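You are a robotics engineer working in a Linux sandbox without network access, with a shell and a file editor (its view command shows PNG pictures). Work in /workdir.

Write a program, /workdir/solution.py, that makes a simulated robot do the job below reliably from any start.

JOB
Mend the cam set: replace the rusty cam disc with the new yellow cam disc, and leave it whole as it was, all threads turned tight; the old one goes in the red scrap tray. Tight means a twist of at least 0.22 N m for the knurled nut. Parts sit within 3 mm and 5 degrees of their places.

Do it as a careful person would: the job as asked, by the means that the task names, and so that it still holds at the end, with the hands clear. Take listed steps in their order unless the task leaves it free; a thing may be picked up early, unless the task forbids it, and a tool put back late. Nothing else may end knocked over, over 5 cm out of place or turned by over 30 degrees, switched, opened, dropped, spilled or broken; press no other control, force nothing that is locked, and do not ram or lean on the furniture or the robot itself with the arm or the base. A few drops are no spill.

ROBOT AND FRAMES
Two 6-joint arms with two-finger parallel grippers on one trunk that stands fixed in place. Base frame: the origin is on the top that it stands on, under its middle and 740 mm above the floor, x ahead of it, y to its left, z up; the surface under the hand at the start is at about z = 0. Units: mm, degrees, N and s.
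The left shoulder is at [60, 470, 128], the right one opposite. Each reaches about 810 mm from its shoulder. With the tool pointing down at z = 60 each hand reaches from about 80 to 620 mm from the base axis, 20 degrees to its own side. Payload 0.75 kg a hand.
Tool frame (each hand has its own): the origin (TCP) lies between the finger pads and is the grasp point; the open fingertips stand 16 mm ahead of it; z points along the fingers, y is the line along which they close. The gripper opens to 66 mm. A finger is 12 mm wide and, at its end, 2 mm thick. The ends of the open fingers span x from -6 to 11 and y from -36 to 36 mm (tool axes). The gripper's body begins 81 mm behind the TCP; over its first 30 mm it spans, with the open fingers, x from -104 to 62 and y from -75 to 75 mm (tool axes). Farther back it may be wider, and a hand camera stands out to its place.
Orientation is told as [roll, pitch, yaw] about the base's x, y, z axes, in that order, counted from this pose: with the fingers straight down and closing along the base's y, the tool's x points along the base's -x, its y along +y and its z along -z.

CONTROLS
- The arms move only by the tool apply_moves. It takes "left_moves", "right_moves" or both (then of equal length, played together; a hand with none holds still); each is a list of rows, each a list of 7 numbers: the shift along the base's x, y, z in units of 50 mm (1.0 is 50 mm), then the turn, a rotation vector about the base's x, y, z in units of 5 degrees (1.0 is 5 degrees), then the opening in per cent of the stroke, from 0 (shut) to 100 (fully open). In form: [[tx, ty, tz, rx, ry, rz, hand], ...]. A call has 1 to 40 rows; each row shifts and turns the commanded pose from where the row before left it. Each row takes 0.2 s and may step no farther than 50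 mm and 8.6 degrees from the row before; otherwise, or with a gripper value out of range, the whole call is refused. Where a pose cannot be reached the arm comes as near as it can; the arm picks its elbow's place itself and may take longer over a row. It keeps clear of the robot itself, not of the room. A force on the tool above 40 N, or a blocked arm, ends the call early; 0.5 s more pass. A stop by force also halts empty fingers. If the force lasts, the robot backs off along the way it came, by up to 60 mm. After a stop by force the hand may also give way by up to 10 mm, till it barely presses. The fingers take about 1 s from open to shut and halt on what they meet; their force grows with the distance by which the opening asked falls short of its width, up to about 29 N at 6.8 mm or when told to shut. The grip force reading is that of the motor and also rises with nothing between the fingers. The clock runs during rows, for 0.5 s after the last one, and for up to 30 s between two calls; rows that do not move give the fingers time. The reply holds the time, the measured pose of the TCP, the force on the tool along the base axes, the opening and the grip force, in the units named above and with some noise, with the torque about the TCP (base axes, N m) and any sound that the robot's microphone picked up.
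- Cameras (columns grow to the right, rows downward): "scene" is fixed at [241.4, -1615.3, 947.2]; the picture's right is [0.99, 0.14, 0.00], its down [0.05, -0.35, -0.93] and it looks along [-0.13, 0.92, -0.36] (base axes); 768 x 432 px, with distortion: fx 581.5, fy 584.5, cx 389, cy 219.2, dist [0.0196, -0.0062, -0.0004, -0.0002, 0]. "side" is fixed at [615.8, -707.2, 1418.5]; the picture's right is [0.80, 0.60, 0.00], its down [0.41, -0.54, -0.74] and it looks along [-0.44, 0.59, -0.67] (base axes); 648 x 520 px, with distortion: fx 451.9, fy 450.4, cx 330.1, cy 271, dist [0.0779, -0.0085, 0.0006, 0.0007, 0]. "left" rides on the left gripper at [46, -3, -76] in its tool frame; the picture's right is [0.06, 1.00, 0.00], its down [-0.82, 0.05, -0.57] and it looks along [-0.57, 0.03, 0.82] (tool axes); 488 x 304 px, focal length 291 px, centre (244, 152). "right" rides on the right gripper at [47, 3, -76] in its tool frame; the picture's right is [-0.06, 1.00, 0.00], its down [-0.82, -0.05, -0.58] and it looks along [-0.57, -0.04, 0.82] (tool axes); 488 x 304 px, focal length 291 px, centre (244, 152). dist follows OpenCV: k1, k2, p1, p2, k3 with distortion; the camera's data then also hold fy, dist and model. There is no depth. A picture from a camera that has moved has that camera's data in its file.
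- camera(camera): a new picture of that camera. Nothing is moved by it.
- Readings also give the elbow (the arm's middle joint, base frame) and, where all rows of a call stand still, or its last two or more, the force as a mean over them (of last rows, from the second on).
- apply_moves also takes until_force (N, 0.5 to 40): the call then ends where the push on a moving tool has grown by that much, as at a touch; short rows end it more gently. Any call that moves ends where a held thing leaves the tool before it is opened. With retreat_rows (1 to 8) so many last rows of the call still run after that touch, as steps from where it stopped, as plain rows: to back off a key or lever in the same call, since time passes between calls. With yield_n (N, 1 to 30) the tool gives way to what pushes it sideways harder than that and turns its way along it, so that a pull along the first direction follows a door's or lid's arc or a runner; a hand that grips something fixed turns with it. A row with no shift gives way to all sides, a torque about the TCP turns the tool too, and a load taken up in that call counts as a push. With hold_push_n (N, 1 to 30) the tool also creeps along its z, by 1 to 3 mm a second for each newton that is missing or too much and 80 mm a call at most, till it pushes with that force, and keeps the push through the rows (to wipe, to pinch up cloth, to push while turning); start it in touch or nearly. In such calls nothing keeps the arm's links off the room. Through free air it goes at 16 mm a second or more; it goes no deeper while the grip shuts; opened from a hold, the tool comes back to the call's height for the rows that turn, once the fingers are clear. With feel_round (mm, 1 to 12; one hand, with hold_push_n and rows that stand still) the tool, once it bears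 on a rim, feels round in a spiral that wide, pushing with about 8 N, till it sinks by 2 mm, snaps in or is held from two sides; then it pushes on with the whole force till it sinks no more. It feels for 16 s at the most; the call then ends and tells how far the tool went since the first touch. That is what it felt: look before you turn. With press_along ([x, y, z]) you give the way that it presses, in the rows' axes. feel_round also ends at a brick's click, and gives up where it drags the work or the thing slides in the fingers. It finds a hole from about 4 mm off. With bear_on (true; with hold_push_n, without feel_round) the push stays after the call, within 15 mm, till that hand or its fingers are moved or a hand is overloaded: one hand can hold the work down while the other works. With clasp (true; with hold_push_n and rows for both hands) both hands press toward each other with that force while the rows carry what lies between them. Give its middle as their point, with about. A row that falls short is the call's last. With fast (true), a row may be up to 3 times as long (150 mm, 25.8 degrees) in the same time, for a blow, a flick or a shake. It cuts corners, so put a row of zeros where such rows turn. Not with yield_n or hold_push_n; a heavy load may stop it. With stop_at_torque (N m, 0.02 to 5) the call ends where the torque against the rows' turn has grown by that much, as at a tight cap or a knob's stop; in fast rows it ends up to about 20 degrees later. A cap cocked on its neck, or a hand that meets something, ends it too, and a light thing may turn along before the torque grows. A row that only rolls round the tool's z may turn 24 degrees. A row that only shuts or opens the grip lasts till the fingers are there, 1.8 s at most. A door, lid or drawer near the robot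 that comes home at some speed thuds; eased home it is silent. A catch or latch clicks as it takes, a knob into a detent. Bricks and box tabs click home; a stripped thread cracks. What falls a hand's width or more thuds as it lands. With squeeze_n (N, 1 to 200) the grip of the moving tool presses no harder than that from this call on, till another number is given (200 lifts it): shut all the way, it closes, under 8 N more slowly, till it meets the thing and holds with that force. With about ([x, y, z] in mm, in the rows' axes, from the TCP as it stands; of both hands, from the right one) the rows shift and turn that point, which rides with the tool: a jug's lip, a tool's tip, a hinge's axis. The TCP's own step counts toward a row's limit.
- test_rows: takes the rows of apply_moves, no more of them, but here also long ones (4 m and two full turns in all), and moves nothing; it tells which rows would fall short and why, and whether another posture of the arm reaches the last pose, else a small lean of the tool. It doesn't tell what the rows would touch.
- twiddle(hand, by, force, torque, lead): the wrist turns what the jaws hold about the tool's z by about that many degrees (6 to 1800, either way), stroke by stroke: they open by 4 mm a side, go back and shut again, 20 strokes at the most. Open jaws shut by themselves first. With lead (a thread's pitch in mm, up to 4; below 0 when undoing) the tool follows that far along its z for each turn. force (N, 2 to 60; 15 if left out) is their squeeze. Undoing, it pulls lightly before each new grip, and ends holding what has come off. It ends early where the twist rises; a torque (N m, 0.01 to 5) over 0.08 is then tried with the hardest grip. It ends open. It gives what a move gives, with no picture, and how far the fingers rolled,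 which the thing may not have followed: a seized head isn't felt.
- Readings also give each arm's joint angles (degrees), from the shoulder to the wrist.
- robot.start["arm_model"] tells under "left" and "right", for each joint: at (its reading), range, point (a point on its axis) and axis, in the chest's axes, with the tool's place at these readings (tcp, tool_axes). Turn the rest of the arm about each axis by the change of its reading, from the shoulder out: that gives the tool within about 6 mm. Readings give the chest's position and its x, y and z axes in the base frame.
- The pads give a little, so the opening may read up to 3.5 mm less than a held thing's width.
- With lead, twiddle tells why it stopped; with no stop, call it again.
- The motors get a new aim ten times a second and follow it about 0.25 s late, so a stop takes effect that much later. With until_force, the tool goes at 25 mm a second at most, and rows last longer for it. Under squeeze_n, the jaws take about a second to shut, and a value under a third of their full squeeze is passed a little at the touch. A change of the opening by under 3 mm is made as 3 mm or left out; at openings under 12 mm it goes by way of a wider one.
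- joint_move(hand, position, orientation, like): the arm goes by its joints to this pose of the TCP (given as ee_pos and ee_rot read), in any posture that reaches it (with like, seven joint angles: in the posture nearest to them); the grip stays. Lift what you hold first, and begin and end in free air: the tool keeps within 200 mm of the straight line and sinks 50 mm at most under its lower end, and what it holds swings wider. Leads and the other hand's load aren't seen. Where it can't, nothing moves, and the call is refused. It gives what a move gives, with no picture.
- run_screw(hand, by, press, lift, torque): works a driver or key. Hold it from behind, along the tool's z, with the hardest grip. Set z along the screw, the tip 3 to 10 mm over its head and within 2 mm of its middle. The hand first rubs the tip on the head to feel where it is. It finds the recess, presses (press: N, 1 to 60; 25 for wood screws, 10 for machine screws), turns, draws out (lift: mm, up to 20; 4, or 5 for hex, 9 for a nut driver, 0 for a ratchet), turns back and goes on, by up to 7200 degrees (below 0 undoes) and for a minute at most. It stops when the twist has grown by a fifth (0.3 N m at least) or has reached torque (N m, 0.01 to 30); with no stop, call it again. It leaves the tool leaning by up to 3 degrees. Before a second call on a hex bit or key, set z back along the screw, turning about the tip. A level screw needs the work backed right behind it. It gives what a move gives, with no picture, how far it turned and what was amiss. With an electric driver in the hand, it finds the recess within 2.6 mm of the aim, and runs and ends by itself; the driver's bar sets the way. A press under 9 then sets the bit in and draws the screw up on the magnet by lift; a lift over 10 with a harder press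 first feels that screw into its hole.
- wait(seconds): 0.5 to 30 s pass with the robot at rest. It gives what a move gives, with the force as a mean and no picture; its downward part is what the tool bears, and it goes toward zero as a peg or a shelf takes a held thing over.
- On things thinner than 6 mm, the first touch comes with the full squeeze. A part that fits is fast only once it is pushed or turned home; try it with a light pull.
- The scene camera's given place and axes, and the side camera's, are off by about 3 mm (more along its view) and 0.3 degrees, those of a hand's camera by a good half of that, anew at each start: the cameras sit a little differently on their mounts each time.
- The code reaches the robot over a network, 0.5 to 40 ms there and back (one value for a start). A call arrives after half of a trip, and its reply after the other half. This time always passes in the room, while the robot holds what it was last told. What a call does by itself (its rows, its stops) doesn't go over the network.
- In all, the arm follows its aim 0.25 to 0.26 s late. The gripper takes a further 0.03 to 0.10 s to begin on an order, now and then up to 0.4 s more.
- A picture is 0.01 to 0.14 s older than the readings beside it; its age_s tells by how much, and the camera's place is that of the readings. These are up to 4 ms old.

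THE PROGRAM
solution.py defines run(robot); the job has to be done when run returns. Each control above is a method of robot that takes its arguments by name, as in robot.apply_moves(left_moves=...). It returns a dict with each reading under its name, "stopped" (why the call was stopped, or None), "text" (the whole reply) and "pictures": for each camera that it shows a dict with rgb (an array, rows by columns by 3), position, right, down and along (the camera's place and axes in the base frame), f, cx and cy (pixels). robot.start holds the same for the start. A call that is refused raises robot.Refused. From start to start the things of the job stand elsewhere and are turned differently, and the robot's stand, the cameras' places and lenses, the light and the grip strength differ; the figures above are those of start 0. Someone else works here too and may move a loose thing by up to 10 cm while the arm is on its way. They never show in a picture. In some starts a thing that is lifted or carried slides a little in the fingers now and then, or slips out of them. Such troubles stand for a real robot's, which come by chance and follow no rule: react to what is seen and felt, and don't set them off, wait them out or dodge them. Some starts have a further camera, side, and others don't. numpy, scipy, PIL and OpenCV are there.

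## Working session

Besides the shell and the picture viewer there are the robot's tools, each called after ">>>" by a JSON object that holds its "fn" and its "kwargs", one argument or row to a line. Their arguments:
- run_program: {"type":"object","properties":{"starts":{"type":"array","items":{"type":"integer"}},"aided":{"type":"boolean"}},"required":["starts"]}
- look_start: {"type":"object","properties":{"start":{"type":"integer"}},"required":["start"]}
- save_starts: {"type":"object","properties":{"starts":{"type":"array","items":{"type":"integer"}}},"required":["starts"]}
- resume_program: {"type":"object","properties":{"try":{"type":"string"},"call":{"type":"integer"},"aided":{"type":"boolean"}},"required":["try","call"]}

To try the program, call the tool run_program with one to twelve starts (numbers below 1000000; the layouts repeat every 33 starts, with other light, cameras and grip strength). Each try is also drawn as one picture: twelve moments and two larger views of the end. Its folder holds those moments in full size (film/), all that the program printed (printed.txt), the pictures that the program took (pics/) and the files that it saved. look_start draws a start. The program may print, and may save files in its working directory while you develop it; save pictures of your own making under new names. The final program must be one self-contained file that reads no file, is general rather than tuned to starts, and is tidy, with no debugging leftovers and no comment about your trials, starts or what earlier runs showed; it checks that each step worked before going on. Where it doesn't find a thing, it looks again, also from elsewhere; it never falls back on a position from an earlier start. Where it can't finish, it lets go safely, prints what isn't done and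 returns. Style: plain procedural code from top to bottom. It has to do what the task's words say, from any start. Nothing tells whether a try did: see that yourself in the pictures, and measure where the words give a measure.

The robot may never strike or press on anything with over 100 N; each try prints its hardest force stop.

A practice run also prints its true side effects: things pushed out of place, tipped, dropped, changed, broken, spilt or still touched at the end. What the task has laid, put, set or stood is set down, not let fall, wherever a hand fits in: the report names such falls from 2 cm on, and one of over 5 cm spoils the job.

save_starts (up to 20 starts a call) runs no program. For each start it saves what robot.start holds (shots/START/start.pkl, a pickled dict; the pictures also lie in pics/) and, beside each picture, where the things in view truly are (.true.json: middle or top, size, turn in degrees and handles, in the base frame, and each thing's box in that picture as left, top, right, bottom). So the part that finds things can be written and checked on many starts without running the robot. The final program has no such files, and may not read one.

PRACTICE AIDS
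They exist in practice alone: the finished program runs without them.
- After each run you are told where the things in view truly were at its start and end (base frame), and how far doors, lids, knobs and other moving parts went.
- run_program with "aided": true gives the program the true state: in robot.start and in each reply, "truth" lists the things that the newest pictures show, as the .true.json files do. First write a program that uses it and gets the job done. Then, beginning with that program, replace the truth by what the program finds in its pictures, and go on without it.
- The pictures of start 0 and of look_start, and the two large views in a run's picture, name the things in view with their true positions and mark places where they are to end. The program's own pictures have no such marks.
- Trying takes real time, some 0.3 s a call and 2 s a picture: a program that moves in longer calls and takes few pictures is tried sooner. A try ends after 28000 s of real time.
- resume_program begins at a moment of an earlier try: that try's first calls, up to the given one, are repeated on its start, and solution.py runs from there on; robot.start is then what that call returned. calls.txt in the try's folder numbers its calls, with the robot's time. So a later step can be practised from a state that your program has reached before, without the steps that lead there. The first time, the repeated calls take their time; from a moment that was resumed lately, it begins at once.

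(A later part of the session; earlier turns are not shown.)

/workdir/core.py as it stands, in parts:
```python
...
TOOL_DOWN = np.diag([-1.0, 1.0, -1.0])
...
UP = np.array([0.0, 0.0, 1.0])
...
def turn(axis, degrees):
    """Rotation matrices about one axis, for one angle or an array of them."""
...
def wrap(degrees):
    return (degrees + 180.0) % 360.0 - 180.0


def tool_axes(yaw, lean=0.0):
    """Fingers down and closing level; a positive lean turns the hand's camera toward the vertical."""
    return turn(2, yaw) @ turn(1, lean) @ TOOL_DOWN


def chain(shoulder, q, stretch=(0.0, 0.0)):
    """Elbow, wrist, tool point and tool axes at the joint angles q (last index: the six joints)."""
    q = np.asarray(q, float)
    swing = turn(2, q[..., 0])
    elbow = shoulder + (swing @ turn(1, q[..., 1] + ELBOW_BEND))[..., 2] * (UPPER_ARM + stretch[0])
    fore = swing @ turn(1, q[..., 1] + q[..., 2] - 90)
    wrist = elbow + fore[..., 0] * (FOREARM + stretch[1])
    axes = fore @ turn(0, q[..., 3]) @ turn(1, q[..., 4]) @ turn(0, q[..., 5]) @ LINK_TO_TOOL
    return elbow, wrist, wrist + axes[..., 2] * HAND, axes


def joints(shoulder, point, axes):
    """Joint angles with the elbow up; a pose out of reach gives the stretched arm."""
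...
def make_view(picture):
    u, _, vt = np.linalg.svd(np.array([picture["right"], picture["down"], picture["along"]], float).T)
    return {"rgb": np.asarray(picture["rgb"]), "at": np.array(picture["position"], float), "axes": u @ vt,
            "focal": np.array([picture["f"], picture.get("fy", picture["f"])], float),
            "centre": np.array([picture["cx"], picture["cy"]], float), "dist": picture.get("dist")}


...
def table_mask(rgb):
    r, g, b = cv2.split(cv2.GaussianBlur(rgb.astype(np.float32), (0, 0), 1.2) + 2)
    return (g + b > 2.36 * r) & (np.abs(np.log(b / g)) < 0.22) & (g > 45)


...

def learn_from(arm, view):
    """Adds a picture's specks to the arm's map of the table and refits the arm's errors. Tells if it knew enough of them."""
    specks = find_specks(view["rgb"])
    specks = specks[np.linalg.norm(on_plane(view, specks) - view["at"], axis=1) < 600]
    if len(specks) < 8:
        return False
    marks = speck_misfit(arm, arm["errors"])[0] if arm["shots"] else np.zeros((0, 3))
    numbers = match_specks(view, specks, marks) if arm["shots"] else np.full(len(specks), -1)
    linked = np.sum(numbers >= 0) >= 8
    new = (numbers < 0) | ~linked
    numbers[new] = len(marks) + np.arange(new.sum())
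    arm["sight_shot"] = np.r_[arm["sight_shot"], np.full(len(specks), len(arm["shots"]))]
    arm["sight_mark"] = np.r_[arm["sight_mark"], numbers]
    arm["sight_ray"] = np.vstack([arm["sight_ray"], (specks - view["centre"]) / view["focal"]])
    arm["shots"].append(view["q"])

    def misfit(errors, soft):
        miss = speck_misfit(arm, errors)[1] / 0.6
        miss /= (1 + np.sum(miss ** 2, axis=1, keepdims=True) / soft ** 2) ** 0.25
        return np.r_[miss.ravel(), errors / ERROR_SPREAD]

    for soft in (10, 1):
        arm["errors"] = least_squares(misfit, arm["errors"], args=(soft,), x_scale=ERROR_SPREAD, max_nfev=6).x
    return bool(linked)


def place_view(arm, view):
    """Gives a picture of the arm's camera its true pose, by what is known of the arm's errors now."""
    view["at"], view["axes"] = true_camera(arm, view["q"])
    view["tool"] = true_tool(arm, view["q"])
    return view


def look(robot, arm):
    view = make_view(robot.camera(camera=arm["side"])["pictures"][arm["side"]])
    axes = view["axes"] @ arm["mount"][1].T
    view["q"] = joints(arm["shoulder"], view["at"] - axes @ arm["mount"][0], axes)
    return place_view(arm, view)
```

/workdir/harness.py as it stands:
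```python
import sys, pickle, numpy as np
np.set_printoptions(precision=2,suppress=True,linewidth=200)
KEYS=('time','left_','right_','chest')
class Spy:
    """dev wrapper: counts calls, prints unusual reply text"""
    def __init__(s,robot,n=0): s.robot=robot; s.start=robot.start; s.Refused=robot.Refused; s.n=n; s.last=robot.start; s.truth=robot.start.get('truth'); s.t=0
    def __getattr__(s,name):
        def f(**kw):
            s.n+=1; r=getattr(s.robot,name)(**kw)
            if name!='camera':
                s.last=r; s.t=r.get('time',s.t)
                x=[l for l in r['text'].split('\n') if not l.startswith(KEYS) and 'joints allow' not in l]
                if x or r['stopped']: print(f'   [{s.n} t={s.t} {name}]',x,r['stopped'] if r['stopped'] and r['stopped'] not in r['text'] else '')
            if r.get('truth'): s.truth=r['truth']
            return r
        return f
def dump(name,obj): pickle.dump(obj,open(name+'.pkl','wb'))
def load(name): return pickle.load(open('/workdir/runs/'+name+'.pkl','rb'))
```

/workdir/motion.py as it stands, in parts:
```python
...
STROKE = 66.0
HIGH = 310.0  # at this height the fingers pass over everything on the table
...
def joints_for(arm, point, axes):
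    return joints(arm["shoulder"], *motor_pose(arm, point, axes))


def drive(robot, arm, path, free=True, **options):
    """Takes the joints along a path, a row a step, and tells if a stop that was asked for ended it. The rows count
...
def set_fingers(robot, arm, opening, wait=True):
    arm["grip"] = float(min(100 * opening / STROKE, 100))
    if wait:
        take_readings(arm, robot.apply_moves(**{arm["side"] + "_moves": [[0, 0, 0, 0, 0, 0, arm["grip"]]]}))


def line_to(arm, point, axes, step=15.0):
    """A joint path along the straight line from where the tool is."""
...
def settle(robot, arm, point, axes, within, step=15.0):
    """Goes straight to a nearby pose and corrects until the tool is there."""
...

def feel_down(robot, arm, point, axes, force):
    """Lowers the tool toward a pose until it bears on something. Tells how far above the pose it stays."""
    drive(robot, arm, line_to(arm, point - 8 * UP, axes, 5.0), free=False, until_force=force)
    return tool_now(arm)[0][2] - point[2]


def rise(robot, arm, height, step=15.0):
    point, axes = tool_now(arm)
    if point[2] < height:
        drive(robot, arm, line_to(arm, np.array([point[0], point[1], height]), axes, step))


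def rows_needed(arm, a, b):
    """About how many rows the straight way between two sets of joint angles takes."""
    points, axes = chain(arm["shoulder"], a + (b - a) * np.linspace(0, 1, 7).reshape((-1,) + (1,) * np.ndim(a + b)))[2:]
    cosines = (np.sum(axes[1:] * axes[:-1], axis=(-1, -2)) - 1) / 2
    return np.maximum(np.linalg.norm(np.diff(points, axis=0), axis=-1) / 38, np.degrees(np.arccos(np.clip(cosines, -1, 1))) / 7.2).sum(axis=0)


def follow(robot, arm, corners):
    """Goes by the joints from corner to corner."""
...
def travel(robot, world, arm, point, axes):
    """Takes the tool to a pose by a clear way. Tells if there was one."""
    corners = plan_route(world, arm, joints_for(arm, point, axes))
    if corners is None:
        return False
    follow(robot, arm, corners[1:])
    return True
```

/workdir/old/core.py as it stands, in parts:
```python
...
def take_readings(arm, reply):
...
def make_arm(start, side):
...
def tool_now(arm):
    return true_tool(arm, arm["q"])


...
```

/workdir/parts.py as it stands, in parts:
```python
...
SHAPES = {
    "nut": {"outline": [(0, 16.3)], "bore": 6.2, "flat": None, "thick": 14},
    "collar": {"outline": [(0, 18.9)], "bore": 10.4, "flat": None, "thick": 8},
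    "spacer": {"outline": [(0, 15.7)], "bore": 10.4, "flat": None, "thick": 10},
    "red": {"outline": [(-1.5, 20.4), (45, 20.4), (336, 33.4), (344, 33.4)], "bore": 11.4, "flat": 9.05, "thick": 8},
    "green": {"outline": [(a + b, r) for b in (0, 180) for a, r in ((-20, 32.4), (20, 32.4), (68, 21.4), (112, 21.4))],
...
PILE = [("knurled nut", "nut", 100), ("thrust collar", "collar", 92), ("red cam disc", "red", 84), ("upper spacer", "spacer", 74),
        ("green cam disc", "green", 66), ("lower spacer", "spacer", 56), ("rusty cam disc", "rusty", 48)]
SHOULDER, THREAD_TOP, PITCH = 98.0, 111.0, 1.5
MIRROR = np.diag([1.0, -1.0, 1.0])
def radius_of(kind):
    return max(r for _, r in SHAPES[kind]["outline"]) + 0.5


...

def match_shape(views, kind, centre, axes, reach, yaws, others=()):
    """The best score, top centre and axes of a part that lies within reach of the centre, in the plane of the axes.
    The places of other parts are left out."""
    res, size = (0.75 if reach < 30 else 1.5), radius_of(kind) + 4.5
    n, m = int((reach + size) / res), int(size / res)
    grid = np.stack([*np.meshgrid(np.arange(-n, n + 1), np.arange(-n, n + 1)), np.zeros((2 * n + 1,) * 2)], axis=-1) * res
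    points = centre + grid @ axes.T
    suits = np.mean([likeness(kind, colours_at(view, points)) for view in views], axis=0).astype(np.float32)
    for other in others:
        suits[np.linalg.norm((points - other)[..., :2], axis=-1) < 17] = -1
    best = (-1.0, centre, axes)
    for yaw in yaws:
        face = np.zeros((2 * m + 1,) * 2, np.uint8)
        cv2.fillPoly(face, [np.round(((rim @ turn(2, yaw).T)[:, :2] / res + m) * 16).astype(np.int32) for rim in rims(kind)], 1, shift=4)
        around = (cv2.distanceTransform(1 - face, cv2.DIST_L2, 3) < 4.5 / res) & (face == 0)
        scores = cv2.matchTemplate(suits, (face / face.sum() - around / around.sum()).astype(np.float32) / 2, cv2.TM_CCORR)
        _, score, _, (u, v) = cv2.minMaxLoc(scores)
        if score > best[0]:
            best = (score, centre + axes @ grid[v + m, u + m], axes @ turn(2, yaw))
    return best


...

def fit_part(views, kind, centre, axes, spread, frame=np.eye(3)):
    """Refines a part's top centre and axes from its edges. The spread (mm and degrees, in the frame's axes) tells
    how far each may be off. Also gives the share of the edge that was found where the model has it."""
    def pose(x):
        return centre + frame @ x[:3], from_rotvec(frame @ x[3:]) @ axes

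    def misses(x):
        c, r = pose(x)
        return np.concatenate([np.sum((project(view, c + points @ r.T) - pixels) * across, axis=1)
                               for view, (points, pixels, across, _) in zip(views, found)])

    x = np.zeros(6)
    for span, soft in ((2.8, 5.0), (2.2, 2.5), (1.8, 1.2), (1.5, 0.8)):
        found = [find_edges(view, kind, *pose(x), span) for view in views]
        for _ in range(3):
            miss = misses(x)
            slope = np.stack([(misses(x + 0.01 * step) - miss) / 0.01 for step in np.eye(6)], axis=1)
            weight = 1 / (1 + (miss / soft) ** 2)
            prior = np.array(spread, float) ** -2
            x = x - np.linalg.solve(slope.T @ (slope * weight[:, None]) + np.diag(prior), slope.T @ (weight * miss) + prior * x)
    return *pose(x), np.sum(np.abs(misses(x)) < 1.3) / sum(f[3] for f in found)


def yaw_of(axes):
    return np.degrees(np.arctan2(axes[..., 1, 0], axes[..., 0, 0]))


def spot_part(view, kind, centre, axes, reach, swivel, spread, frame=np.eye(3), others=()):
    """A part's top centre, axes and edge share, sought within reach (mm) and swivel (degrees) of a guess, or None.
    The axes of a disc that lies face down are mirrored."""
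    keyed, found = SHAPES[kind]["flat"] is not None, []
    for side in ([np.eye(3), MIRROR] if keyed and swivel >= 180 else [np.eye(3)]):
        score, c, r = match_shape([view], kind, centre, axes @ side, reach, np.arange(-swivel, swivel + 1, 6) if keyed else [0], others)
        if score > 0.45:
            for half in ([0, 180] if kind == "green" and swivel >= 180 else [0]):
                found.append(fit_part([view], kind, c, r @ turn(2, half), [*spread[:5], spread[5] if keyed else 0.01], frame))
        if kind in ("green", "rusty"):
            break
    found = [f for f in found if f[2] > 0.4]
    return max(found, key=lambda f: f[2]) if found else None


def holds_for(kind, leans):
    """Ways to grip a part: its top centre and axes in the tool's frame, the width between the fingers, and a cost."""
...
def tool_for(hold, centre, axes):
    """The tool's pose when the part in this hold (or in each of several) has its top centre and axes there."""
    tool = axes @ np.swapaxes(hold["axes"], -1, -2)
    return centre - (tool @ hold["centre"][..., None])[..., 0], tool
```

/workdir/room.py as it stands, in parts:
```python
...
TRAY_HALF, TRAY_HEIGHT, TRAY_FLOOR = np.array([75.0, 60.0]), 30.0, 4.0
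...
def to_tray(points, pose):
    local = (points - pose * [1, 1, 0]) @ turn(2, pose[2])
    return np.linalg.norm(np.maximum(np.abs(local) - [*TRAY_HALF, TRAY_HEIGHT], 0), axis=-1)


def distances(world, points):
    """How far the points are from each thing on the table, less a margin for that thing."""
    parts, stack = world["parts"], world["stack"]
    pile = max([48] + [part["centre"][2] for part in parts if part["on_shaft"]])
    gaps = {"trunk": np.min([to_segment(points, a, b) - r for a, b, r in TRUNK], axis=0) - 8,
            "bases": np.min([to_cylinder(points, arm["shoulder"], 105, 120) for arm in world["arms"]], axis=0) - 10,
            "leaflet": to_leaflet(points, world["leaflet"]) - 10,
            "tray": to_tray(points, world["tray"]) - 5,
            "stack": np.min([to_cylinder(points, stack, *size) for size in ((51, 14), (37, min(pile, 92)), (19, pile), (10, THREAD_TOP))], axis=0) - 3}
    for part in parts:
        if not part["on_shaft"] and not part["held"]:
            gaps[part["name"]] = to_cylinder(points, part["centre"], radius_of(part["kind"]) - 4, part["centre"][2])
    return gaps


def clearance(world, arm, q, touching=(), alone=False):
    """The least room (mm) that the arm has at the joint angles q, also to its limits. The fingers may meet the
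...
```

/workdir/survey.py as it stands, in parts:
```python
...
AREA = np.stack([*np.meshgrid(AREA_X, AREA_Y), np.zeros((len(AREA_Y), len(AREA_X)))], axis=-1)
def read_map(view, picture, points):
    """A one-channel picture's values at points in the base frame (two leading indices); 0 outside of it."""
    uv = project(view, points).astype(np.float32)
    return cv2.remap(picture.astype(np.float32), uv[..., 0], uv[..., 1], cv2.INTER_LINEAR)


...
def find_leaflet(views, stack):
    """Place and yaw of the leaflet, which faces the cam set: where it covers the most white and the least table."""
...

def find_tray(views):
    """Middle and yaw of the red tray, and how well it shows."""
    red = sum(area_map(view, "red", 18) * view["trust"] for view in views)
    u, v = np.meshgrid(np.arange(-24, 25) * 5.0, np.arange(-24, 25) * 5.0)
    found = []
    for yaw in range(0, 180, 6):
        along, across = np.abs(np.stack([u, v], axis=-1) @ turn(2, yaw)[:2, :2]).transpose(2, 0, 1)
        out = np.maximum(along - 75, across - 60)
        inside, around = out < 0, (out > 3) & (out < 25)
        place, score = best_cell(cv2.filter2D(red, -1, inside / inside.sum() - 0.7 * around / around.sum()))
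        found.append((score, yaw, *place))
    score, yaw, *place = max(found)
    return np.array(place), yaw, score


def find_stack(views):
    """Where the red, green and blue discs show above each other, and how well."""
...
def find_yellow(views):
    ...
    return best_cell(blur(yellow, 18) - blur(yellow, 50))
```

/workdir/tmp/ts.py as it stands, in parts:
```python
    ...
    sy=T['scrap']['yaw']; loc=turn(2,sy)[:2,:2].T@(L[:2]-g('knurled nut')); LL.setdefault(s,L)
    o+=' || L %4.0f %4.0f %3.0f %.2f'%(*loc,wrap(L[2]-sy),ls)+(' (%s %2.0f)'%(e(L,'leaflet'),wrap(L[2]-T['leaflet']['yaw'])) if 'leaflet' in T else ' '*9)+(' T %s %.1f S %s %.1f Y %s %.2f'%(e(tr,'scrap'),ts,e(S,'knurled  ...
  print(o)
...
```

```bash
cd /workdir && cat > handle.py <<'E'
from survey import *

# ---------------------------------------------------------------- finding, taking and putting down a part
# How far a part may be off its guessed pose (mm, degrees) when it lies flat, and when it is between the fingers.
LYING, GRIPPED = [5, 5, 0.05, 0.05, 0.05, 10], [3, 3, 3, 0.7, 6, 6]
CLEAR = THREAD_TOP + 13


def thickness(part):
    return SHAPES[part["kind"]]["thick"]


def reach_of(arm, points):
    return np.linalg.norm((points - arm["shoulder"])[..., :2], axis=-1)


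def make_way(robot, world, arm):
    """Sends the other arm back to where it began."""
    for other in world["arms"]:
        if other is not arm and reach_of(other, other["read"][0] - other["home"][0] + other["shoulder"]) > 40:
            go_to(robot, world, other, *other["home"])


def go_to(robot, world, arm, point, axes):
    if not travel(robot, world, arm, point, axes):
        raise RuntimeError("there is no clear way for the " + arm["side"] + " arm")


def look_at(robot, world, arm, target, distance, yaw=None):
    """A picture of the target from a clear pose that is near, or near the given yaw; None if there is no such pose."""
    make_way(robot, world, arm)
    yaws, leans = np.reshape(np.meshgrid(np.arange(0, 360, 15), (10, 0, -15, -30, -45)), (2, -1))
    axes = tool_axes(yaws, leans)
    rays = axes @ [-0.36, 0, 0.93] * distance
    points = target - rays - axes @ arm["mount"][0]
    q = joints_for(arm, points, axes)
    gaps = distances(world, target - np.linspace(0.25, 1, 9)[:, None, None] * rays)
    hidden = np.maximum(25 - np.min([gaps[name] for name in ("trunk", "leaflet", "stack")], axis=(0, 1)), 0)
    cost = rows_needed(arm, arm["q"], q) + 0.3 * np.abs(leans) + 0.6 * hidden + (0 if yaw is None else 0.4 * np.abs(wrap(yaws - yaw)))
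    cost[clearance(world, arm, q) < (8 if arm["tuned"] else 25)] = np.inf
    for k in np.argsort(cost)[:5]:
        if np.isfinite(cost[k]) and travel(robot, world, arm, points[k], axes[k]):
            return look(robot, arm)
    return None


def study(robot, world, arm, target):
    """Pictures of a place from several sides, from which the arm also learns its errors."""
    swing, views, known = joints(arm["shoulder"], target, TOOL_DOWN)[0], [], 0
    for aside, distance in ((0, 270), (75, 210), (-75, 210), (0, 170), (40, 300), (-40, 300), (130, 230), (-130, 230)):
        view = look_at(robot, world, arm, target, distance, swing + aside)
        if view is not None:
            views.append(view)
            known += learn_from(arm, view)
        if known >= 4:
            arm["tuned"], arm["views"] = True, arm["views"] + views
            return [place_view(arm, view) for view in arm["views"]][-len(views):]
    raise RuntimeError("the marks on the table are not to be seen")


def places_of_others(world, part):
    return [other["centre"] for other in world["parts"] if other is not part and other["sure"] and not other["held"]]


def sight(world, view, part):
    """Corrects the pose of a part on the table from a near picture. Tells if the part is in it."""
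    others = places_of_others(world, part)
    found = spot_part(view, part["kind"], part["centre"], part["axes"], 14, 12, LYING, others=others) if part["sure"] else None
    if found is None or found[2] < 0.62:
        found = spot_part(view, part["kind"], part["centre"], part["axes"], 29, 180, LYING, others=others)
    part["sure"] = found is not None
    if part["sure"]:
        part["centre"], part["axes"] = found[:2]
    return part["sure"]


def locate(robot, world, part):
    """Seeks a part on the table: where it was last, round that place, and then wherever the arms can look."""
    last = np.r_[part["centre"][:2], thickness(part)]
    around = last + turn(2, np.arange(0, 360, 60)) @ [150, 0, 0]
    everywhere = AREA[::36, ::36][world["bare"][::36, ::36] > 0] + thickness(part) * UP
    for target in [last, *around, *sorted(everywhere, key=lambda target: np.linalg.norm(target - last))]:
        arm = min(world["arms"], key=lambda arm: reach_of(arm, target) - 130 * (arm is world["worker"]))
        if not arm["tuned"]:
            study(robot, world, arm, target)
        view = look_at(robot, world, arm, target, 300)
        others = places_of_others(world, part)
        for _ in range(0 if view is None else 2):
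            yaws = np.arange(0, 360, 15) if SHAPES[part["kind"]]["flat"] else [0]
            score, part["centre"], _ = match_shape([view], part["kind"], target, np.eye(3), 170, yaws, others)
            near = look_at(robot, world, arm, part["centre"], 145) if score > 0.35 else None
            if near is not None and sight(world, near, part):
                return
            others.append(part["centre"])
    part["centre"] = last
    raise RuntimeError("it is nowhere on the table")


def choose_hold(world, arm, part, leans, seat=None):
    """The best way for an arm to take the part where it is, and to bring it to its seat if that is given; or None."""
    holds = holds_for(part["kind"], leans)
    holds["axes"] = holds["axes"] @ (MIRROR if np.linalg.det(part["axes"]) < 0 else np.eye(3))
    stops = [(part["centre"], part["axes"], CLEAR - part["seat"] if part["on_shaft"] else 38)] + ([(*seat, CLEAR - part["seat"])] if seat else [])
    cost, q, room = holds["cost"], arm["q"], np.inf
    for centre, axes, height in stops:
        points, tools = tool_for(holds, centre, axes)
        touching = ("stack",) if centre[2] > 30 else ("table", "tray", part["name"])
        for up in (0, height / 2, height):
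            q, before = joints_for(arm, points + up * UP, tools), q
            room = np.minimum(room, clearance(world, arm, q, touching if up < height else (), alone=True))
            cost = cost + 0.5 * rows_needed(arm, before, q)
    cost = np.where(room > 0, cost + 2 * np.maximum(10 - room, 0), np.inf)
    k = np.argmin(cost)
    return dict({key: holds[key][k] for key in holds}, cost=cost[k], part=part) if np.isfinite(cost[k]) else None


def shut_on(robot, arm, hold):
    """Lowers the open fingers round the part and shuts them. Tells if what they hold is as wide as the part."""
    part = hold["part"]
    point, axes = tool_for(hold, part["centre"], part["axes"])
    settle(robot, arm, point + 13 * UP, axes, 1.4)
    settle(robot, arm, point, axes, 0.9)
    set_fingers(robot, arm, 0)
    if -6 < arm["opening"] - hold["width"] < 2.5:
        arm["hold"], part["held"] = hold, True
    else:
        set_fingers(robot, arm, hold["width"] + 12)
    return part["held"]


def let_go(robot, arm):
    hold, arm["hold"] = arm["hold"], None
    point, axes = tool_now(arm)
    hold["part"].update(held=False, centre=point + axes @ hold["centre"])
    set_fingers(robot, arm, hold["width"] + 12)


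def pick_up(robot, world, arm, hold):
    """Takes a part from the table after a last look from right above it. Tells if it was still there."""
    part = hold["part"]
    point, axes = tool_for(hold, part["centre"], part["axes"])
    make_way(robot, world, arm)
    set_fingers(robot, arm, STROKE, wait=False)
    go_to(robot, world, arm, point + 38 * UP, axes)
    expected = part["axes"]
    if not sight(world, look(robot, arm), part) or np.abs(part["axes"] - expected).max() > 0.25:
        return False
    if np.linalg.norm(tool_for(hold, part["centre"], part["axes"])[0] - point) > 14:
        return False
    set_fingers(robot, arm, hold["width"] + 16, wait=False)
    if not shut_on(robot, arm, hold):
        raise RuntimeError("the fingers missed it")
    rise(robot, arm, 50)
    return True


def check_hold(robot, arm):
    """Measures how the part sits between the fingers. Tells if it sits well enough to go on the shaft."""
    hold, view = arm["hold"], look(robot, arm)
    point, axes = view["tool"]
    keyed = SHAPES[hold["part"]["kind"]]["flat"] is not None
    spread = GRIPPED if keyed else GRIPPED[:4] + [1.5, 6]
    found = spot_part(view, hold["part"]["kind"], point + axes @ hold["centre"], axes @ hold["axes"], 10, 12, spread, axes)
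    if found is not None:
        hold["centre"], hold["axes"] = axes.T @ (found[0] - point), axes.T @ found[1] if keyed else hold["axes"]
    return found is not None and hold["axes"][2, 2] < -0.97


def lower_onto(robot, arm, point, axes):
    """Sets the held part down by touch. Tells if it came to rest at about the height of the pose."""
    for force in (5, 9):
        if feel_down(robot, arm, point, axes, force) < 2.5 + 0.35 * (force - 5):
            return True
    return False


def parking_poses(world, arm, taker):
    """Free places (top centre, axes) for the held part, the best first, from which the taker can pick it up again."""
    hold, part = arm["hold"], arm["hold"]["part"]
    spots, bare = AREA[::3, ::3].reshape(-1, 3), world["bare"][::3, ::3].ravel()
    near = (bare > radius_of(part["kind"]) + 14) & (reach_of(taker, spots) < 560) & (reach_of(arm, spots) < 680)
    spots, bare = spots[near], bare[near]
    room = np.min(list(distances(world, spots + 8 * UP).values()), axis=0) - radius_of(part["kind"])
    cost = (0.5 * np.linalg.norm(spots - world["stack"], axis=1) + np.maximum(70 - bare, 0) + 2 * np.maximum(45 - room, 0)
            + sum(np.maximum(np.abs(reach_of(one, spots) - 340) - 110, 0) for one in (arm, taker)) / 2)
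    order = np.argsort(cost)[room[np.argsort(cost)] > 30][:60]
    yaws = np.arange(0, 360, 15)
    centres, axes = spots[order, None] + thickness(part) * UP, turn(2, yaws) @ (MIRROR if np.linalg.det(hold["axes"]) < 0 else np.eye(3))
    upright = tool_axes(yaws)
    open_sides = np.mean(clearance(world, taker, joints_for(taker, centres + 10 * UP + 0 * upright[..., 0], upright), ("table",), True) > 5, axis=1)
    points, tools = tool_for(hold, centres, axes)
    q = joints_for(arm, points, tools)
    room = np.minimum(clearance(world, arm, q, ("table",), True), clearance(world, arm, joints_for(arm, points + 38 * UP, tools), (), True))
    cost = (cost[order] - 60 * open_sides)[:, None] + rows_needed(arm, arm["q"], q) + 3 * np.maximum(18 - room, 0)
    cost[(room < 5) | (open_sides[:, None] < 0.2)] = np.inf
    best = [(i, np.argmin(cost[i])) for i in np.argsort(cost.min(axis=1)) if np.isfinite(cost[i].min())]
    return [(centres[i, 0], axes[j]) for i, j in best]


def park(robot, world, arm, taker):
    """Sets the held part down on a free place and sees that it lies there."""
    part = arm["hold"]["part"]
    for centre, axes in parking_poses(world, arm, taker)[:6]:
        point, tool = tool_for(arm["hold"], centre, axes)
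        if not travel(robot, world, arm, point + 24 * UP, tool):
            continue
        if not lower_onto(robot, arm, point, tool):
            world["bare"] = np.minimum(world["bare"], np.linalg.norm((AREA - centre)[..., :2], axis=-1) - 40)
            raise RuntimeError("something is in the way on the table")
        let_go(robot, arm)
        part.update(centre=centre, axes=axes)
        rise(robot, arm, point[2] + 38)
        if not sight(world, look(robot, arm), part):
            locate(robot, world, part)
        return
    raise RuntimeError("there is no free place for it")


def fetch(robot, world, arm, part, seat=None):
    """Takes a part from the table in a hold that suits its seat. If there is none, an arm first lays it nearer."""
    for _ in range(8):
        holder = next((one for one in world["arms"] if one["hold"]), None)
        if holder:
            if holder is arm and not holder["hold"].get("passing"):
                return
            park(robot, world, holder, arm)
        if not part["sure"]:
            locate(robot, world, part)
        if np.linalg.det(part["axes"]) < 0 and seat:
            raise RuntimeError("it lies face down")
        ways = [(one, choose_hold(world, one, part, [0, -12, -24, -36])) for one in world["arms"]]
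        ways = [(one, dict(hold, passing=True)) for one, hold in ways if hold]
        direct = choose_hold(world, arm, part, [0], seat)
        if not direct and not ways:
            raise RuntimeError("no hand can get at it")
        taker, hold = (arm, direct) if direct else min(ways, key=lambda way: way[1]["cost"] - 40 * (way[0] is arm))
        if taker["tuned"]:
            pick_up(robot, world, taker, hold)
        else:
            sight(world, study(robot, world, taker, part["centre"])[-1], part)
    raise RuntimeError("it could not be taken")
E
cat > job.py <<'E'
from handle import *

# ---------------------------------------------------------------- the steps of the job
# Poses for the first look round: swing toward the middle, reach, further turn of the hand, lean.
LOOKOUTS = [(22, 270, 0, 8), (48, 250, 12, 0), (78, 210, 30, 6), (72, 340, -22, 12)]
NUT_TURNS, NUT_TWIST = 5.2, 0.22


def size_up(world, views):
    """Finds the leaflet, the tray and the new disc, and the cam set too while no arm has measured it."""
    if "key" not in world:
        world["stack"] = find_stack(views)[0]
    world["leaflet"] = find_leaflet(views, world["stack"])[0]
    place, yaw, _ = find_tray(views)
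    world["tray"] = place + yaw * UP
    world["parts"][-1]["centre"] = find_yellow(views)[0] + 8 * UP


def stroke_range(world, arm):
    """The widest span of yaws through which the hand can turn the nut."""
    yaws = joints(arm["shoulder"], world["stack"], TOOL_DOWN)[0] + np.arange(-150, 151, 5)
    points = world["stack"] + np.array([119, 130])[:, None, None] * UP + np.zeros((len(yaws), 3))
    clear = np.all(clearance(world, arm, joints_for(arm, points, tool_axes(yaws)), ("stack",), True) > 6, axis=0)
    ends = np.flatnonzero(np.diff(np.r_[0, clear, 0])).reshape(-1, 2) - [0, 1]
    return max(yaws[ends], key=np.ptp, default=np.zeros(2))


def look_round(robot, world, _):
    """Finds the things on the table from above, and picks the arm that works on the cam set."""
    views = [dict(make_view(picture), trust=0.3 if name in ("left", "right") else 1.0) for name, picture in robot.start["pictures"].items()]
    size_up(world, views)
    for arm in sorted(world["arms"], key=lambda arm: -reach_of(arm, world["stack"])):
        rise(robot, arm, HIGH)
        make_way(robot, world, arm)
        inward = -np.sign(arm["shoulder"][1])
        for swing, reach, aside, lean in LOOKOUTS:
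            point = arm["shoulder"] * [1, 1, 0] + turn(2, inward * swing) @ [reach, 0, HIGH]
            follow(robot, arm, [joints(arm["shoulder"], point, tool_axes(inward * (swing + aside), lean))])
            arm["views"].append(dict(look(robot, arm), trust=0.6))
            learn_from(arm, arm["views"][-1])
    world["views"] = [view for view in views if view["trust"] == 1] + [place_view(arm, view) for arm in world["arms"] for view in arm["views"]]
    size_up(world, world["views"])
    for part in world["parts"][:-1]:
        part["centre"] = world["stack"] + (part["seat"] + thickness(part)) * UP
    world["worker"] = max(world["arms"], key=lambda arm: min(np.ptp(stroke_range(world, arm)), 200) - reach_of(arm, world["stack"])
                          - 0.3 * reach_of(arm, world["parts"][-1]["centre"]))


def measure_set(robot, world, _):
    """Measures the shaft's place and the way its flat faces, and maps the bare table."""
    arm = world["worker"]
    views = study(robot, world, arm, world["stack"] + 90 * UP)
    _, top, axes = match_shape(views, "nut", world["stack"] + 114 * UP, np.eye(3), 60, [0])
    top, _, seen = fit_part(views, "nut", top, axes, [3, 3, 1, 0.05, 0.05, 0.01])
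    world["stack"] = top * [1, 1, 0]
    score, centre, axes = match_shape(views, "red", world["stack"] + 92 * UP, np.eye(3), 1, np.arange(0, 360, 4))
    axes = fit_part(views, "red", centre, axes, [0.3, 0.3, 0.3, 0.05, 0.05, 10])[1]
    if seen < 0.4 or abs(top[2] - 114) > 2.5 or score < 0.05:
        world["stack"] = find_stack(world["views"] + [dict(view, trust=1.0) for view in views])[0]
        raise RuntimeError("the pictures do not show it clearly")
    world["key"] = turn(2, yaw_of(axes))
    for part in world["parts"][:-1]:
        part["centre"], part["axes"] = seat_of(world, part)
    size_up(world, world["views"])
    world["bare"] = map_bare_table([view for one in world["arms"] for view in one["views"]])


def seat_of(world, part):
    return world["stack"] + (part["seat"] + thickness(part)) * UP, world["key"]


def draw_off(robot, world, part):
    """Lifts the held part off the shaft and parks it; the old disc within reach of the arm that serves the tray."""
    arm = world["worker"]
    if part["on_shaft"]:
        rise(robot, arm, CLEAR + 18, 12.0)
        part["on_shaft"] = False
    park(robot, world, arm, tray_arm(world) if part["kind"] == "rusty" else arm)


def tray_arm(world):
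    return min(world["arms"], key=lambda arm: max(reach_of(arm, world["tray"]), 530) - 10 * (arm is world["worker"]))


def grip_on_shaft(robot, world, part):
    """Grips the uppermost part on the shaft. One that has slipped from the fingers may hang on the shaft's shoulder."""
    arm = world["worker"]
    make_way(robot, world, arm)
    part["centre"], part["axes"] = seat_of(world, part)
    hold = choose_hold(world, arm, part, [0])
    if hold is None:
        raise RuntimeError("the hand cannot get at it")
    point, axes = tool_for(hold, part["centre"], part["axes"])
    set_fingers(robot, arm, hold["width"] + 12, wait=False)
    go_to(robot, world, arm, point + (CLEAR - part["seat"]) * UP, axes)
    for bottom in [part["seat"]] if part["sure"] else [SHOULDER, part["seat"]]:
        part["centre"][2] = bottom + thickness(part)
        part["sure"] = shut_on(robot, arm, hold)
        if part["sure"]:
            return
    part["on_shaft"] = bottom == part["seat"] and not part.get("slipped")
    raise RuntimeError("the fingers did not find it on the shaft")


def take_off(robot, world, part):
    if part["on_shaft"] and not part["held"]:
        grip_on_shaft(robot, world, part)
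    if part["held"]:
        draw_off(robot, world, part)
    elif not part["sure"]:
        locate(robot, world, part)


def aim_at_shaft(robot, world, part, axes):
    """Brings the held part over the shaft and measures how it sits in the hand; if badly, lays it down for a new grip."""
    arm = world["worker"]
    centre = world["stack"] + (CLEAR + thickness(part)) * UP
    if not (travel(robot, world, arm, *tool_for(arm["hold"], centre, axes)) and check_hold(robot, arm)):
        arm["hold"]["passing"] = True
        raise RuntimeError("it sits badly in the hand")


def put_on(robot, world, part):
    """Slides a part down the shaft to its seat, lets go and looks that it lies true."""
    arm = world["worker"]
    centre, axes = seat_of(world, part)
    if part["on_shaft"] and not part["held"]:
        grip_on_shaft(robot, world, part)
    fetch(robot, world, arm, part, (centre, axes))
    for twist in (0, 0, 4, -4):
        rise(robot, arm, CLEAR + 18 if part["on_shaft"] else 0, 12.0)
        part["on_shaft"] = False
        aim_at_shaft(robot, world, part, axes)
        point, tool = tool_for(arm["hold"], centre, turn(2, twist) @ axes)
        settle(robot, arm, point + (THREAD_TOP + 3 - part["seat"]) * UP, tool, 0.9)
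        part["on_shaft"] = True
        settle(robot, arm, point + (SHOULDER + 4 - part["seat"]) * UP, tool, 0.9)
        if abs(feel_down(robot, arm, point, tool, 9)) < 2.5:
            break
    else:
        arm["hold"]["passing"] = True
        raise RuntimeError("it does not go down to its seat")
    let_go(robot, arm)
    part.update(centre=centre, axes=axes)
    rise(robot, arm, CLEAR + 18)
    if SHAPES[part["kind"]]["flat"]:
        found = spot_part(look(robot, arm), part["kind"], centre, axes, 4, 12, [1, 1, 0.3, 0.05, 0.05, 10])
        if found is None or abs(yaw_of(found[1] @ axes.T)) > 3.5:
            raise RuntimeError("it does not lie true")


def grip_nut(robot, world, nut, yaw):
    """Takes the nut where it stands on the thread, with the hand at that yaw."""
    arm = world["worker"]
    hold = {key: values[0] for key, values in holds_for("nut", [0]).items()}
    nut["axes"] = turn(2, yaw)
    point, axes = tool_for(hold, nut["centre"], nut["axes"])
    set_fingers(robot, arm, hold["width"] + 12, wait=False)
    if np.linalg.norm(tool_now(arm)[0] - point) < 8:
        turn_about_shaft(robot, world, hold, yaw_now(arm), yaw, point[2] - 2, 0, fast=True)
    else:
        make_way(robot, world, arm)
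        go_to(robot, world, arm, point + 22 * UP, axes)
    settle(robot, arm, point, axes, 1.1)
    set_fingers(robot, arm, 0)
    if abs(arm["opening"] - hold["width"] + 1) > 2.5:
        raise RuntimeError("the fingers missed it")
    arm["hold"], nut["held"] = dict(hold, part=nut), True


def yaw_now(arm):
    """The hand's yaw, counted on through a full turn of the wrist."""
    about = arm["q"][0] - arm["q"][5]
    return about + wrap(yaw_of(tool_now(arm)[1] @ TOOL_DOWN) - about)


def turn_about_shaft(robot, world, hold, first, last, top, lead, **options):
    """Turns the hand from one yaw to another round the nut, whose top begins at that height and follows the lead."""
    arm = world["worker"]
    yaws = np.linspace(first, last, int(abs(last - first) / (23 if options.get("fast") else 8)) + 2)[1:]
    centres = world["stack"] + np.outer(top + lead * (yaws - first) / 360, UP)
    return drive(robot, arm, joints_for(arm, *tool_for(hold, centres, turn(2, yaws))), free=not arm["hold"], **options)


def unscrew(robot, world, nut):
    arm = world["worker"]
    low, high = stroke_range(world, arm)
    while nut["on_shaft"]:
        if nut["held"]:
            let_go(robot, arm)
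        if world["undone"] > 2 * NUT_TURNS or high - low < 30:
            raise RuntimeError("it does not come off")
        nut["centre"] = world["stack"] + (114 + PITCH * min(world["undone"], NUT_TURNS)) * UP
        grip_nut(robot, world, nut, low)
        turn_about_shaft(robot, world, arm["hold"], low, high, nut["centre"][2], PITCH, fast=True)
        world["undone"] += (high - low) / 360
        if world["undone"] > NUT_TURNS + 0.25:
            point, axes = tool_now(arm)
            drive(robot, arm, line_to(arm, point + 9 * UP, axes, 3.0), free=False)
            if tool_now(arm)[0][2] > point[2] + 5:
                break
            drive(robot, arm, line_to(arm, point, axes), free=False)
    take_off(robot, world, nut)


def start_nut(robot, world, nut, yaw):
    """Sets the nut on the end of the thread."""
    arm = world["worker"]
    fetch(robot, world, arm, nut)
    arm["hold"]["axes"] = TOOL_DOWN
    aim_at_shaft(robot, world, nut, turn(2, yaw))
    nut["centre"] = world["stack"] + (114 + PITCH * NUT_TURNS) * UP
    point, axes = tool_for(arm["hold"], nut["centre"], turn(2, yaw))
    settle(robot, arm, point + 6.5 * UP, axes, 0.7)
    if abs(feel_down(robot, arm, point, axes, 5)) > 2:
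        raise RuntimeError("it does not sit on the thread")
    nut["on_shaft"], world["undone"] = True, NUT_TURNS


def screw_on(robot, world, nut):
    """Runs the nut down until the twist rises, and looks that it is down on the collar."""
    arm = world["worker"]
    low, high = stroke_range(world, arm)
    if not nut["on_shaft"]:
        start_nut(robot, world, nut, high)
    drags, seated = [], False
    while not seated and world["undone"] > -2:
        nut["centre"] = world["stack"] + (114 + PITCH * max(world["undone"], 0)) * UP
        if not nut["held"]:
            grip_nut(robot, world, nut, high)
        far = world["undone"] > (high - low) / 360 + 0.3
        seated = turn_about_shaft(robot, world, arm["hold"], high, low, nut["centre"][2] - 1.5, PITCH, stop_at_torque=0.2, fast=bool(far))
        drags += [] if seated else [arm["twist"]]
        world["undone"] -= (high - yaw_now(arm)) / 360
        let_go(robot, arm)
    world["drag"] = np.median(drags or [0.15])
    rise(robot, arm, CLEAR + 28)
    top = nut_height(look(robot, arm), world)
    world["undone"] = max(top - 114, 0) / PITCH
    if top > 115.3:
        raise RuntimeError("it is not down on the collar")


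def nut_height(view, world):
    fits = [fit_part([view], "nut", world["stack"] + z * UP, np.eye(3), [1, 1, 3, 0.5, 0.5, 0.01]) for z in (114, 118, 122)]
    return max(fits, key=lambda fit: fit[2])[0][2]


def tighten(robot, world, nut):
    """Turns the nut on in small steps until its twist, beyond the drag of free turning, is well over what is asked."""
    arm = world["worker"]
    low, high = stroke_range(world, arm)
    nut["centre"], most = seat_of(world, nut)[0], 0
    grip_nut(robot, world, nut, high)
    for yaw in np.arange(high, max(low, high - 120), -3):
        turn_about_shaft(robot, world, arm["hold"], yaw, yaw - 3, 114, 0)
        most = max(most, arm["twist"] - world["drag"])
        if most > 1.6 * NUT_TWIST:
            break
    let_go(robot, arm)
    rise(robot, arm, CLEAR + 28)
    if most < 1.15 * NUT_TWIST:
        raise RuntimeError("it is not tight yet")


def look_at_tray(robot, world, arm):
    """Measures the tray anew and gives the picture."""
    for distance in (280, 380):
        view = look_at(robot, world, arm, world["tray"] * [1, 1, 0], distance)
        views = [dict(view, trust=1.0)] if view else []
        place, yaw, score = find_tray(views) if views else (None, 0, 0)
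        if score > 0.5:
            moved, world["tray"] = np.linalg.norm((place - world["tray"])[:2]), place + yaw * UP
            if moved < 40:
                return view
        else:
            place, yaw, _ = find_tray(views + [dict(make_view(robot.camera(camera="scene")["pictures"]["scene"]), trust=1.0)])
            world["tray"] = place + yaw * UP
    raise RuntimeError("the tray is not where it was")


def scrap(robot, world, part):
    """Sets the old disc down in the middle of the tray and looks that it lies there."""
    arm = tray_arm(world)
    if not arm["tuned"]:
        study(robot, world, arm, part["centre"])
    if not part["held"]:
        look_at_tray(robot, world, arm)
    fetch(robot, world, arm, part)
    hold, middle = arm["hold"], world["tray"] * [1, 1, 0] + (TRAY_FLOOR + thickness(part)) * UP
    tools = tool_axes(world["tray"][2] + np.arange(0, 360, 15))
    points = middle - tools @ hold["centre"]
    q = joints_for(arm, points, tools)
    room = np.minimum(clearance(world, arm, q, ("table", "tray")), clearance(world, arm, joints_for(arm, points + 50 * UP, tools)))
    k = np.argmin(rows_needed(arm, arm["q"], q) + 20 * np.abs(np.cos(np.radians(np.arange(0, 360, 15)))) + 1000 * (room < 2))
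    if room[k] < 2:
        raise RuntimeError("the hand cannot get at the tray")
    go_to(robot, world, arm, points[k] + 50 * UP, tools[k])
    if not lower_onto(robot, arm, points[k], tools[k]):
        hold["passing"] = True
        raise RuntimeError("it does not reach the tray's floor")
    let_go(robot, arm)
    rise(robot, arm, 90)
    view = look_at_tray(robot, world, arm)
    score, centre, _ = match_shape([view], "rusty", middle, np.eye(3), 29, np.arange(0, 360, 15))
    if score < 0.3 or to_tray(centre, world["tray"]) > 0:
        part["sure"] = False
        raise RuntimeError("it is not to be seen in the tray")


def withdraw(robot, world, _):
    for arm in world["arms"]:
        make_way(robot, world, arm)


def recover(robot, world):
    """After a mishap: notes a part that has left the fingers, and takes the hands up out of the way."""
    reply = robot.wait(seconds=1.0)
    for arm in world["arms"]:
        take_readings(arm, reply)
        part = arm["hold"] and arm["hold"]["part"]
        if part and arm["opening"] < arm["hold"]["width"] - 8:
            part.update(sure=False, slipped=True)
            let_go(robot, arm)
        elif part and part["on_shaft"] and part["kind"] == "nut":
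            let_go(robot, arm)
        elif not part and arm["grip"] == 0:
            set_fingers(robot, arm, arm["opening"] + 14)
        point = tool_now(arm)[0]
        rise(robot, arm, CLEAR + 28 if np.linalg.norm((point - world["stack"])[:2]) < 60 else 70)
        if part and part["held"]:
            part["on_shaft"] = False


def persist(robot, world, step, part):
    """Does a step, and begins it anew after each mishap. Tells if it was done."""
    for _ in range(7):
        try:
            step(robot, world, part)
            return True
        except (RuntimeError, robot.Refused) as trouble:
            print(f"{part['name'] if part else 'cam set'}: {trouble}")
        try:
            recover(robot, world)
        except (RuntimeError, robot.Refused) as trouble:
            print(f"while backing off: {trouble}")
    return False


def give_up(robot, world, _):
    """Sets down whatever is held and takes the hands away."""
    for arm in world["arms"]:
        if arm["hold"]:
            park(robot, world, arm, arm)
    withdraw(robot, world, None)


def make_world(start):
    parts = [{"name": name, "kind": kind, "seat": seat, "on_shaft": kind != "yellow", "sure": kind != "yellow", "held": False,
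              "centre": np.zeros(3), "axes": np.eye(3)} for name, kind, seat in PILE + [("yellow cam disc", "yellow", PILE[-1][2])]]
    return {"arms": [make_arm(start, side) for side in ("left", "right")], "parts": parts, "undone": 0.0}


def list_steps(world):
    nut, *middle, rusty, yellow = world["parts"]
    return ([("find the things", look_round, None), ("measure the cam set", measure_set, None), ("unscrew the nut", unscrew, nut)]
            + [("take off the " + part["name"], take_off, part) for part in middle + [rusty]]
            + [("put on the " + part["name"], put_on, part) for part in [yellow] + middle[::-1]]
            + [("screw on the nut", screw_on, nut), ("tighten the nut", tighten, nut), ("put the rusty disc in the tray", scrap, rusty),
               ("take the hands away", withdraw, None)])


def run(robot):
    world = make_world(robot.start)
    steps = list_steps(world)
    while steps and persist(robot, world, *steps[0][1:]):
        steps.pop(0)
    if steps:
        persist(robot, world, give_up, None)
        print("Not done: " + "; ".join(step[0] for step in steps) + ".")
    else:
        print("The cam set is mended and the rusty disc is in the tray.")
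E
cat >> survey.py <<'E'


def map_bare_table(views):
    """For each cell of the table's area, how far it is from the nearest thing or edge."""
    bare = np.zeros(AREA.shape[:2], bool)
    for view in views:
        table = cv2.morphologyEx(table_mask(view["rgb"]).astype(np.uint8), cv2.MORPH_CLOSE, np.ones((7, 7), np.uint8))
        bare |= (read_map(view, table, AREA) > 0.5) & (np.linalg.norm(AREA - view["at"], axis=-1) < 650)
    return 5.0 * cv2.distanceTransform(np.pad(bare, 1).astype(np.uint8), cv2.DIST_L2, 5)[1:-1, 1:-1]
E
cat > dev.py <<'E'
"""dev driver: logging, checkpoints per step, resume"""
import sys,time,pickle,traceback,copy; sys.path.insert(0,'/workdir')
from harness import *
import core,parts,room,motion,survey,handle,job
from job import *
MODS=(core,parts,room,motion,survey,handle,job); V=[]; S={}
def patch(name,make):
    f=next(getattr(m,name) for m in MODS if hasattr(m,name)); g=make(f)
    for m in MODS:
        if hasattr(m,name): setattr(m,name,g)
def log(name,fmt):
    def make(f):
        def g(*a,**k):
            r=f(*a,**k); t=fmt(r,*a,**k)
            if t: print('   ',name,t)
            return r
        return g
    patch(name,make)
def _look(r,robot,arm): V.append({k:v for k,v in r.items()}|{'side':arm['side'],'step':S.get('step'),'n':robot.n}); return ''
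log('look',_look)
log('learn_from',lambda r,arm,v:f"{arm['side']} {r} n={np.sum(arm['sight_shot']==len(arm['shots'])-1)} links={np.sum(np.bincount(arm['sight_mark'])[arm['sight_mark'][arm['sight_shot']==len(arm['shots'])-1]]>1) if arm['shots'] else 0} e={arm['errors'][:6]}")
log('spot_part',lambda r,v,kind,c,ax,reach,sw,*a,**k:f"#{len(V)-1} {kind} r{reach} "+('None' if r is None else f"d={r[0]-c} yaw={yaw_of(r[1]@ax.T):.1f} tilt={np.degrees(np.arccos(min(abs((r[1].T@ax)[2,2]),1))):.1f} q={r[2]:.2f}"+(' MIRROR' if np.linalg.det(r[1])<0 else '')))
log('feel_down',lambda r,robot,arm,p,ax,f:f"f={f} h={r:.1f} xy={tool_now(arm)[0][:2]-p[:2]}")
log('shut_on',lambda r,robot,arm,h:f"{r} w={h['width']:.1f} op={arm['opening']:.1f} d={tool_now(arm)[0]-tool_for(h,h['part']['centre'],h['part']['axes'])[0]}")
log('size_up',lambda r,w,v:f"S={w['stack'][:2]} L={w['leaflet']} T={w['tray']} Y={w['parts'][-1]['centre'][:2]}")
log('turn_about_shaft',lambda r,robot,w,h,a,b,top,lead,**k:(f"{a:.0f}->{b:.0f} now {yaw_now(w['worker']):.0f} stop={r} twist={w['worker']['twist']:.2f} op={w['worker']['opening']:.1f} undone={w['undone']:.2f} z={tool_now(w['worker'])[0][2]:.1f}" if w['worker']['hold'] else ''))
log('nut_height',lambda r,*a:f'#{len(V)-1} {r:.2f}')
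log('park',lambda r,robot,w,arm,t:f"{arm['side']} at {tool_now(arm)[0][:2]}")
log('find_tray',lambda r,v:f'{r[0][:2]} {r[1]} {r[2]:.2f}' if len(v)<3 else '')
log('match_shape',lambda r,v,kind,c,ax,reach,*a:f'#{len(V)-1} {kind} {r[0]:.2f} {r[1]} yaw {yaw_of(r[2]):.0f}' if reach>40 or len(v)>1 or (kind=='rusty' and len(a)==1) else '')
log('fit_part',lambda r,v,kind,*a:f'{kind} {r[0]} yaw {yaw_of(r[1]):.1f} q={r[2]:.2f}' if len(v)>1 else '')
def slim(w):
    for v in w.get('views',[])+[v for a in w['arms'] for v in a['views']]: v.pop('smooth',None)
    return w
def main(robot,resume=None,upto=99):
    k0,n=0,0
    if resume:
        k0=resume[1]; world,n=load(f'{resume[0]}/step{k0}')
    robot=Spy(robot,n)
    if resume:
        for a in world['arms']: take_readings(a,robot.start)
    else: world=make_world(robot.start)
    steps=list_steps(world); ok=True; t0=time.time()
    try:
        for k in range(k0,min(len(steps),upto)):
            S['step']=k; w=slim(world)
            if k>2: w['views']=[]; [a.update(views=[]) for a in w['arms'] if a['tuned']]
            dump(f'step{k}',(w,robot.n)); print(f'== {k} {steps[k][0]} call {robot.n} t={robot.t}')
            ok=persist(robot,world,*steps[k][1:])
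            if not ok: persist(robot,world,give_up,None); break
    except Exception: traceback.print_exc(file=sys.stdout); ok=False
    dump('views',[{k:v for k,v in x.items() if k!='smooth'} for x in V]); dump('end',(slim(world),robot.n))
    print('== END ok',ok,'calls',robot.n,'t',robot.t,'pics',len(V),'real %.0f'%(time.time()-t0))
E
python - <<'E'
h=open('/workdir/harness.py').read()
h=h.replace("if not l.startswith(KEYS) and 'joints allow' not in l]","if not l.startswith(KEYS) and 'joints allow' not in l and 'as was asked' not in l and 'amount asked' not in l]").replace("if x or r['stopped']:","if x:")
open('/workdir/harness.py','w').write(h)
E
cat > solution.py <<'E'
import sys; sys.path.insert(0,'/workdir')
from dev import main
def run(robot): main(robot,upto=2)
E
python -c "import dev"
```

```text
(no output)
```

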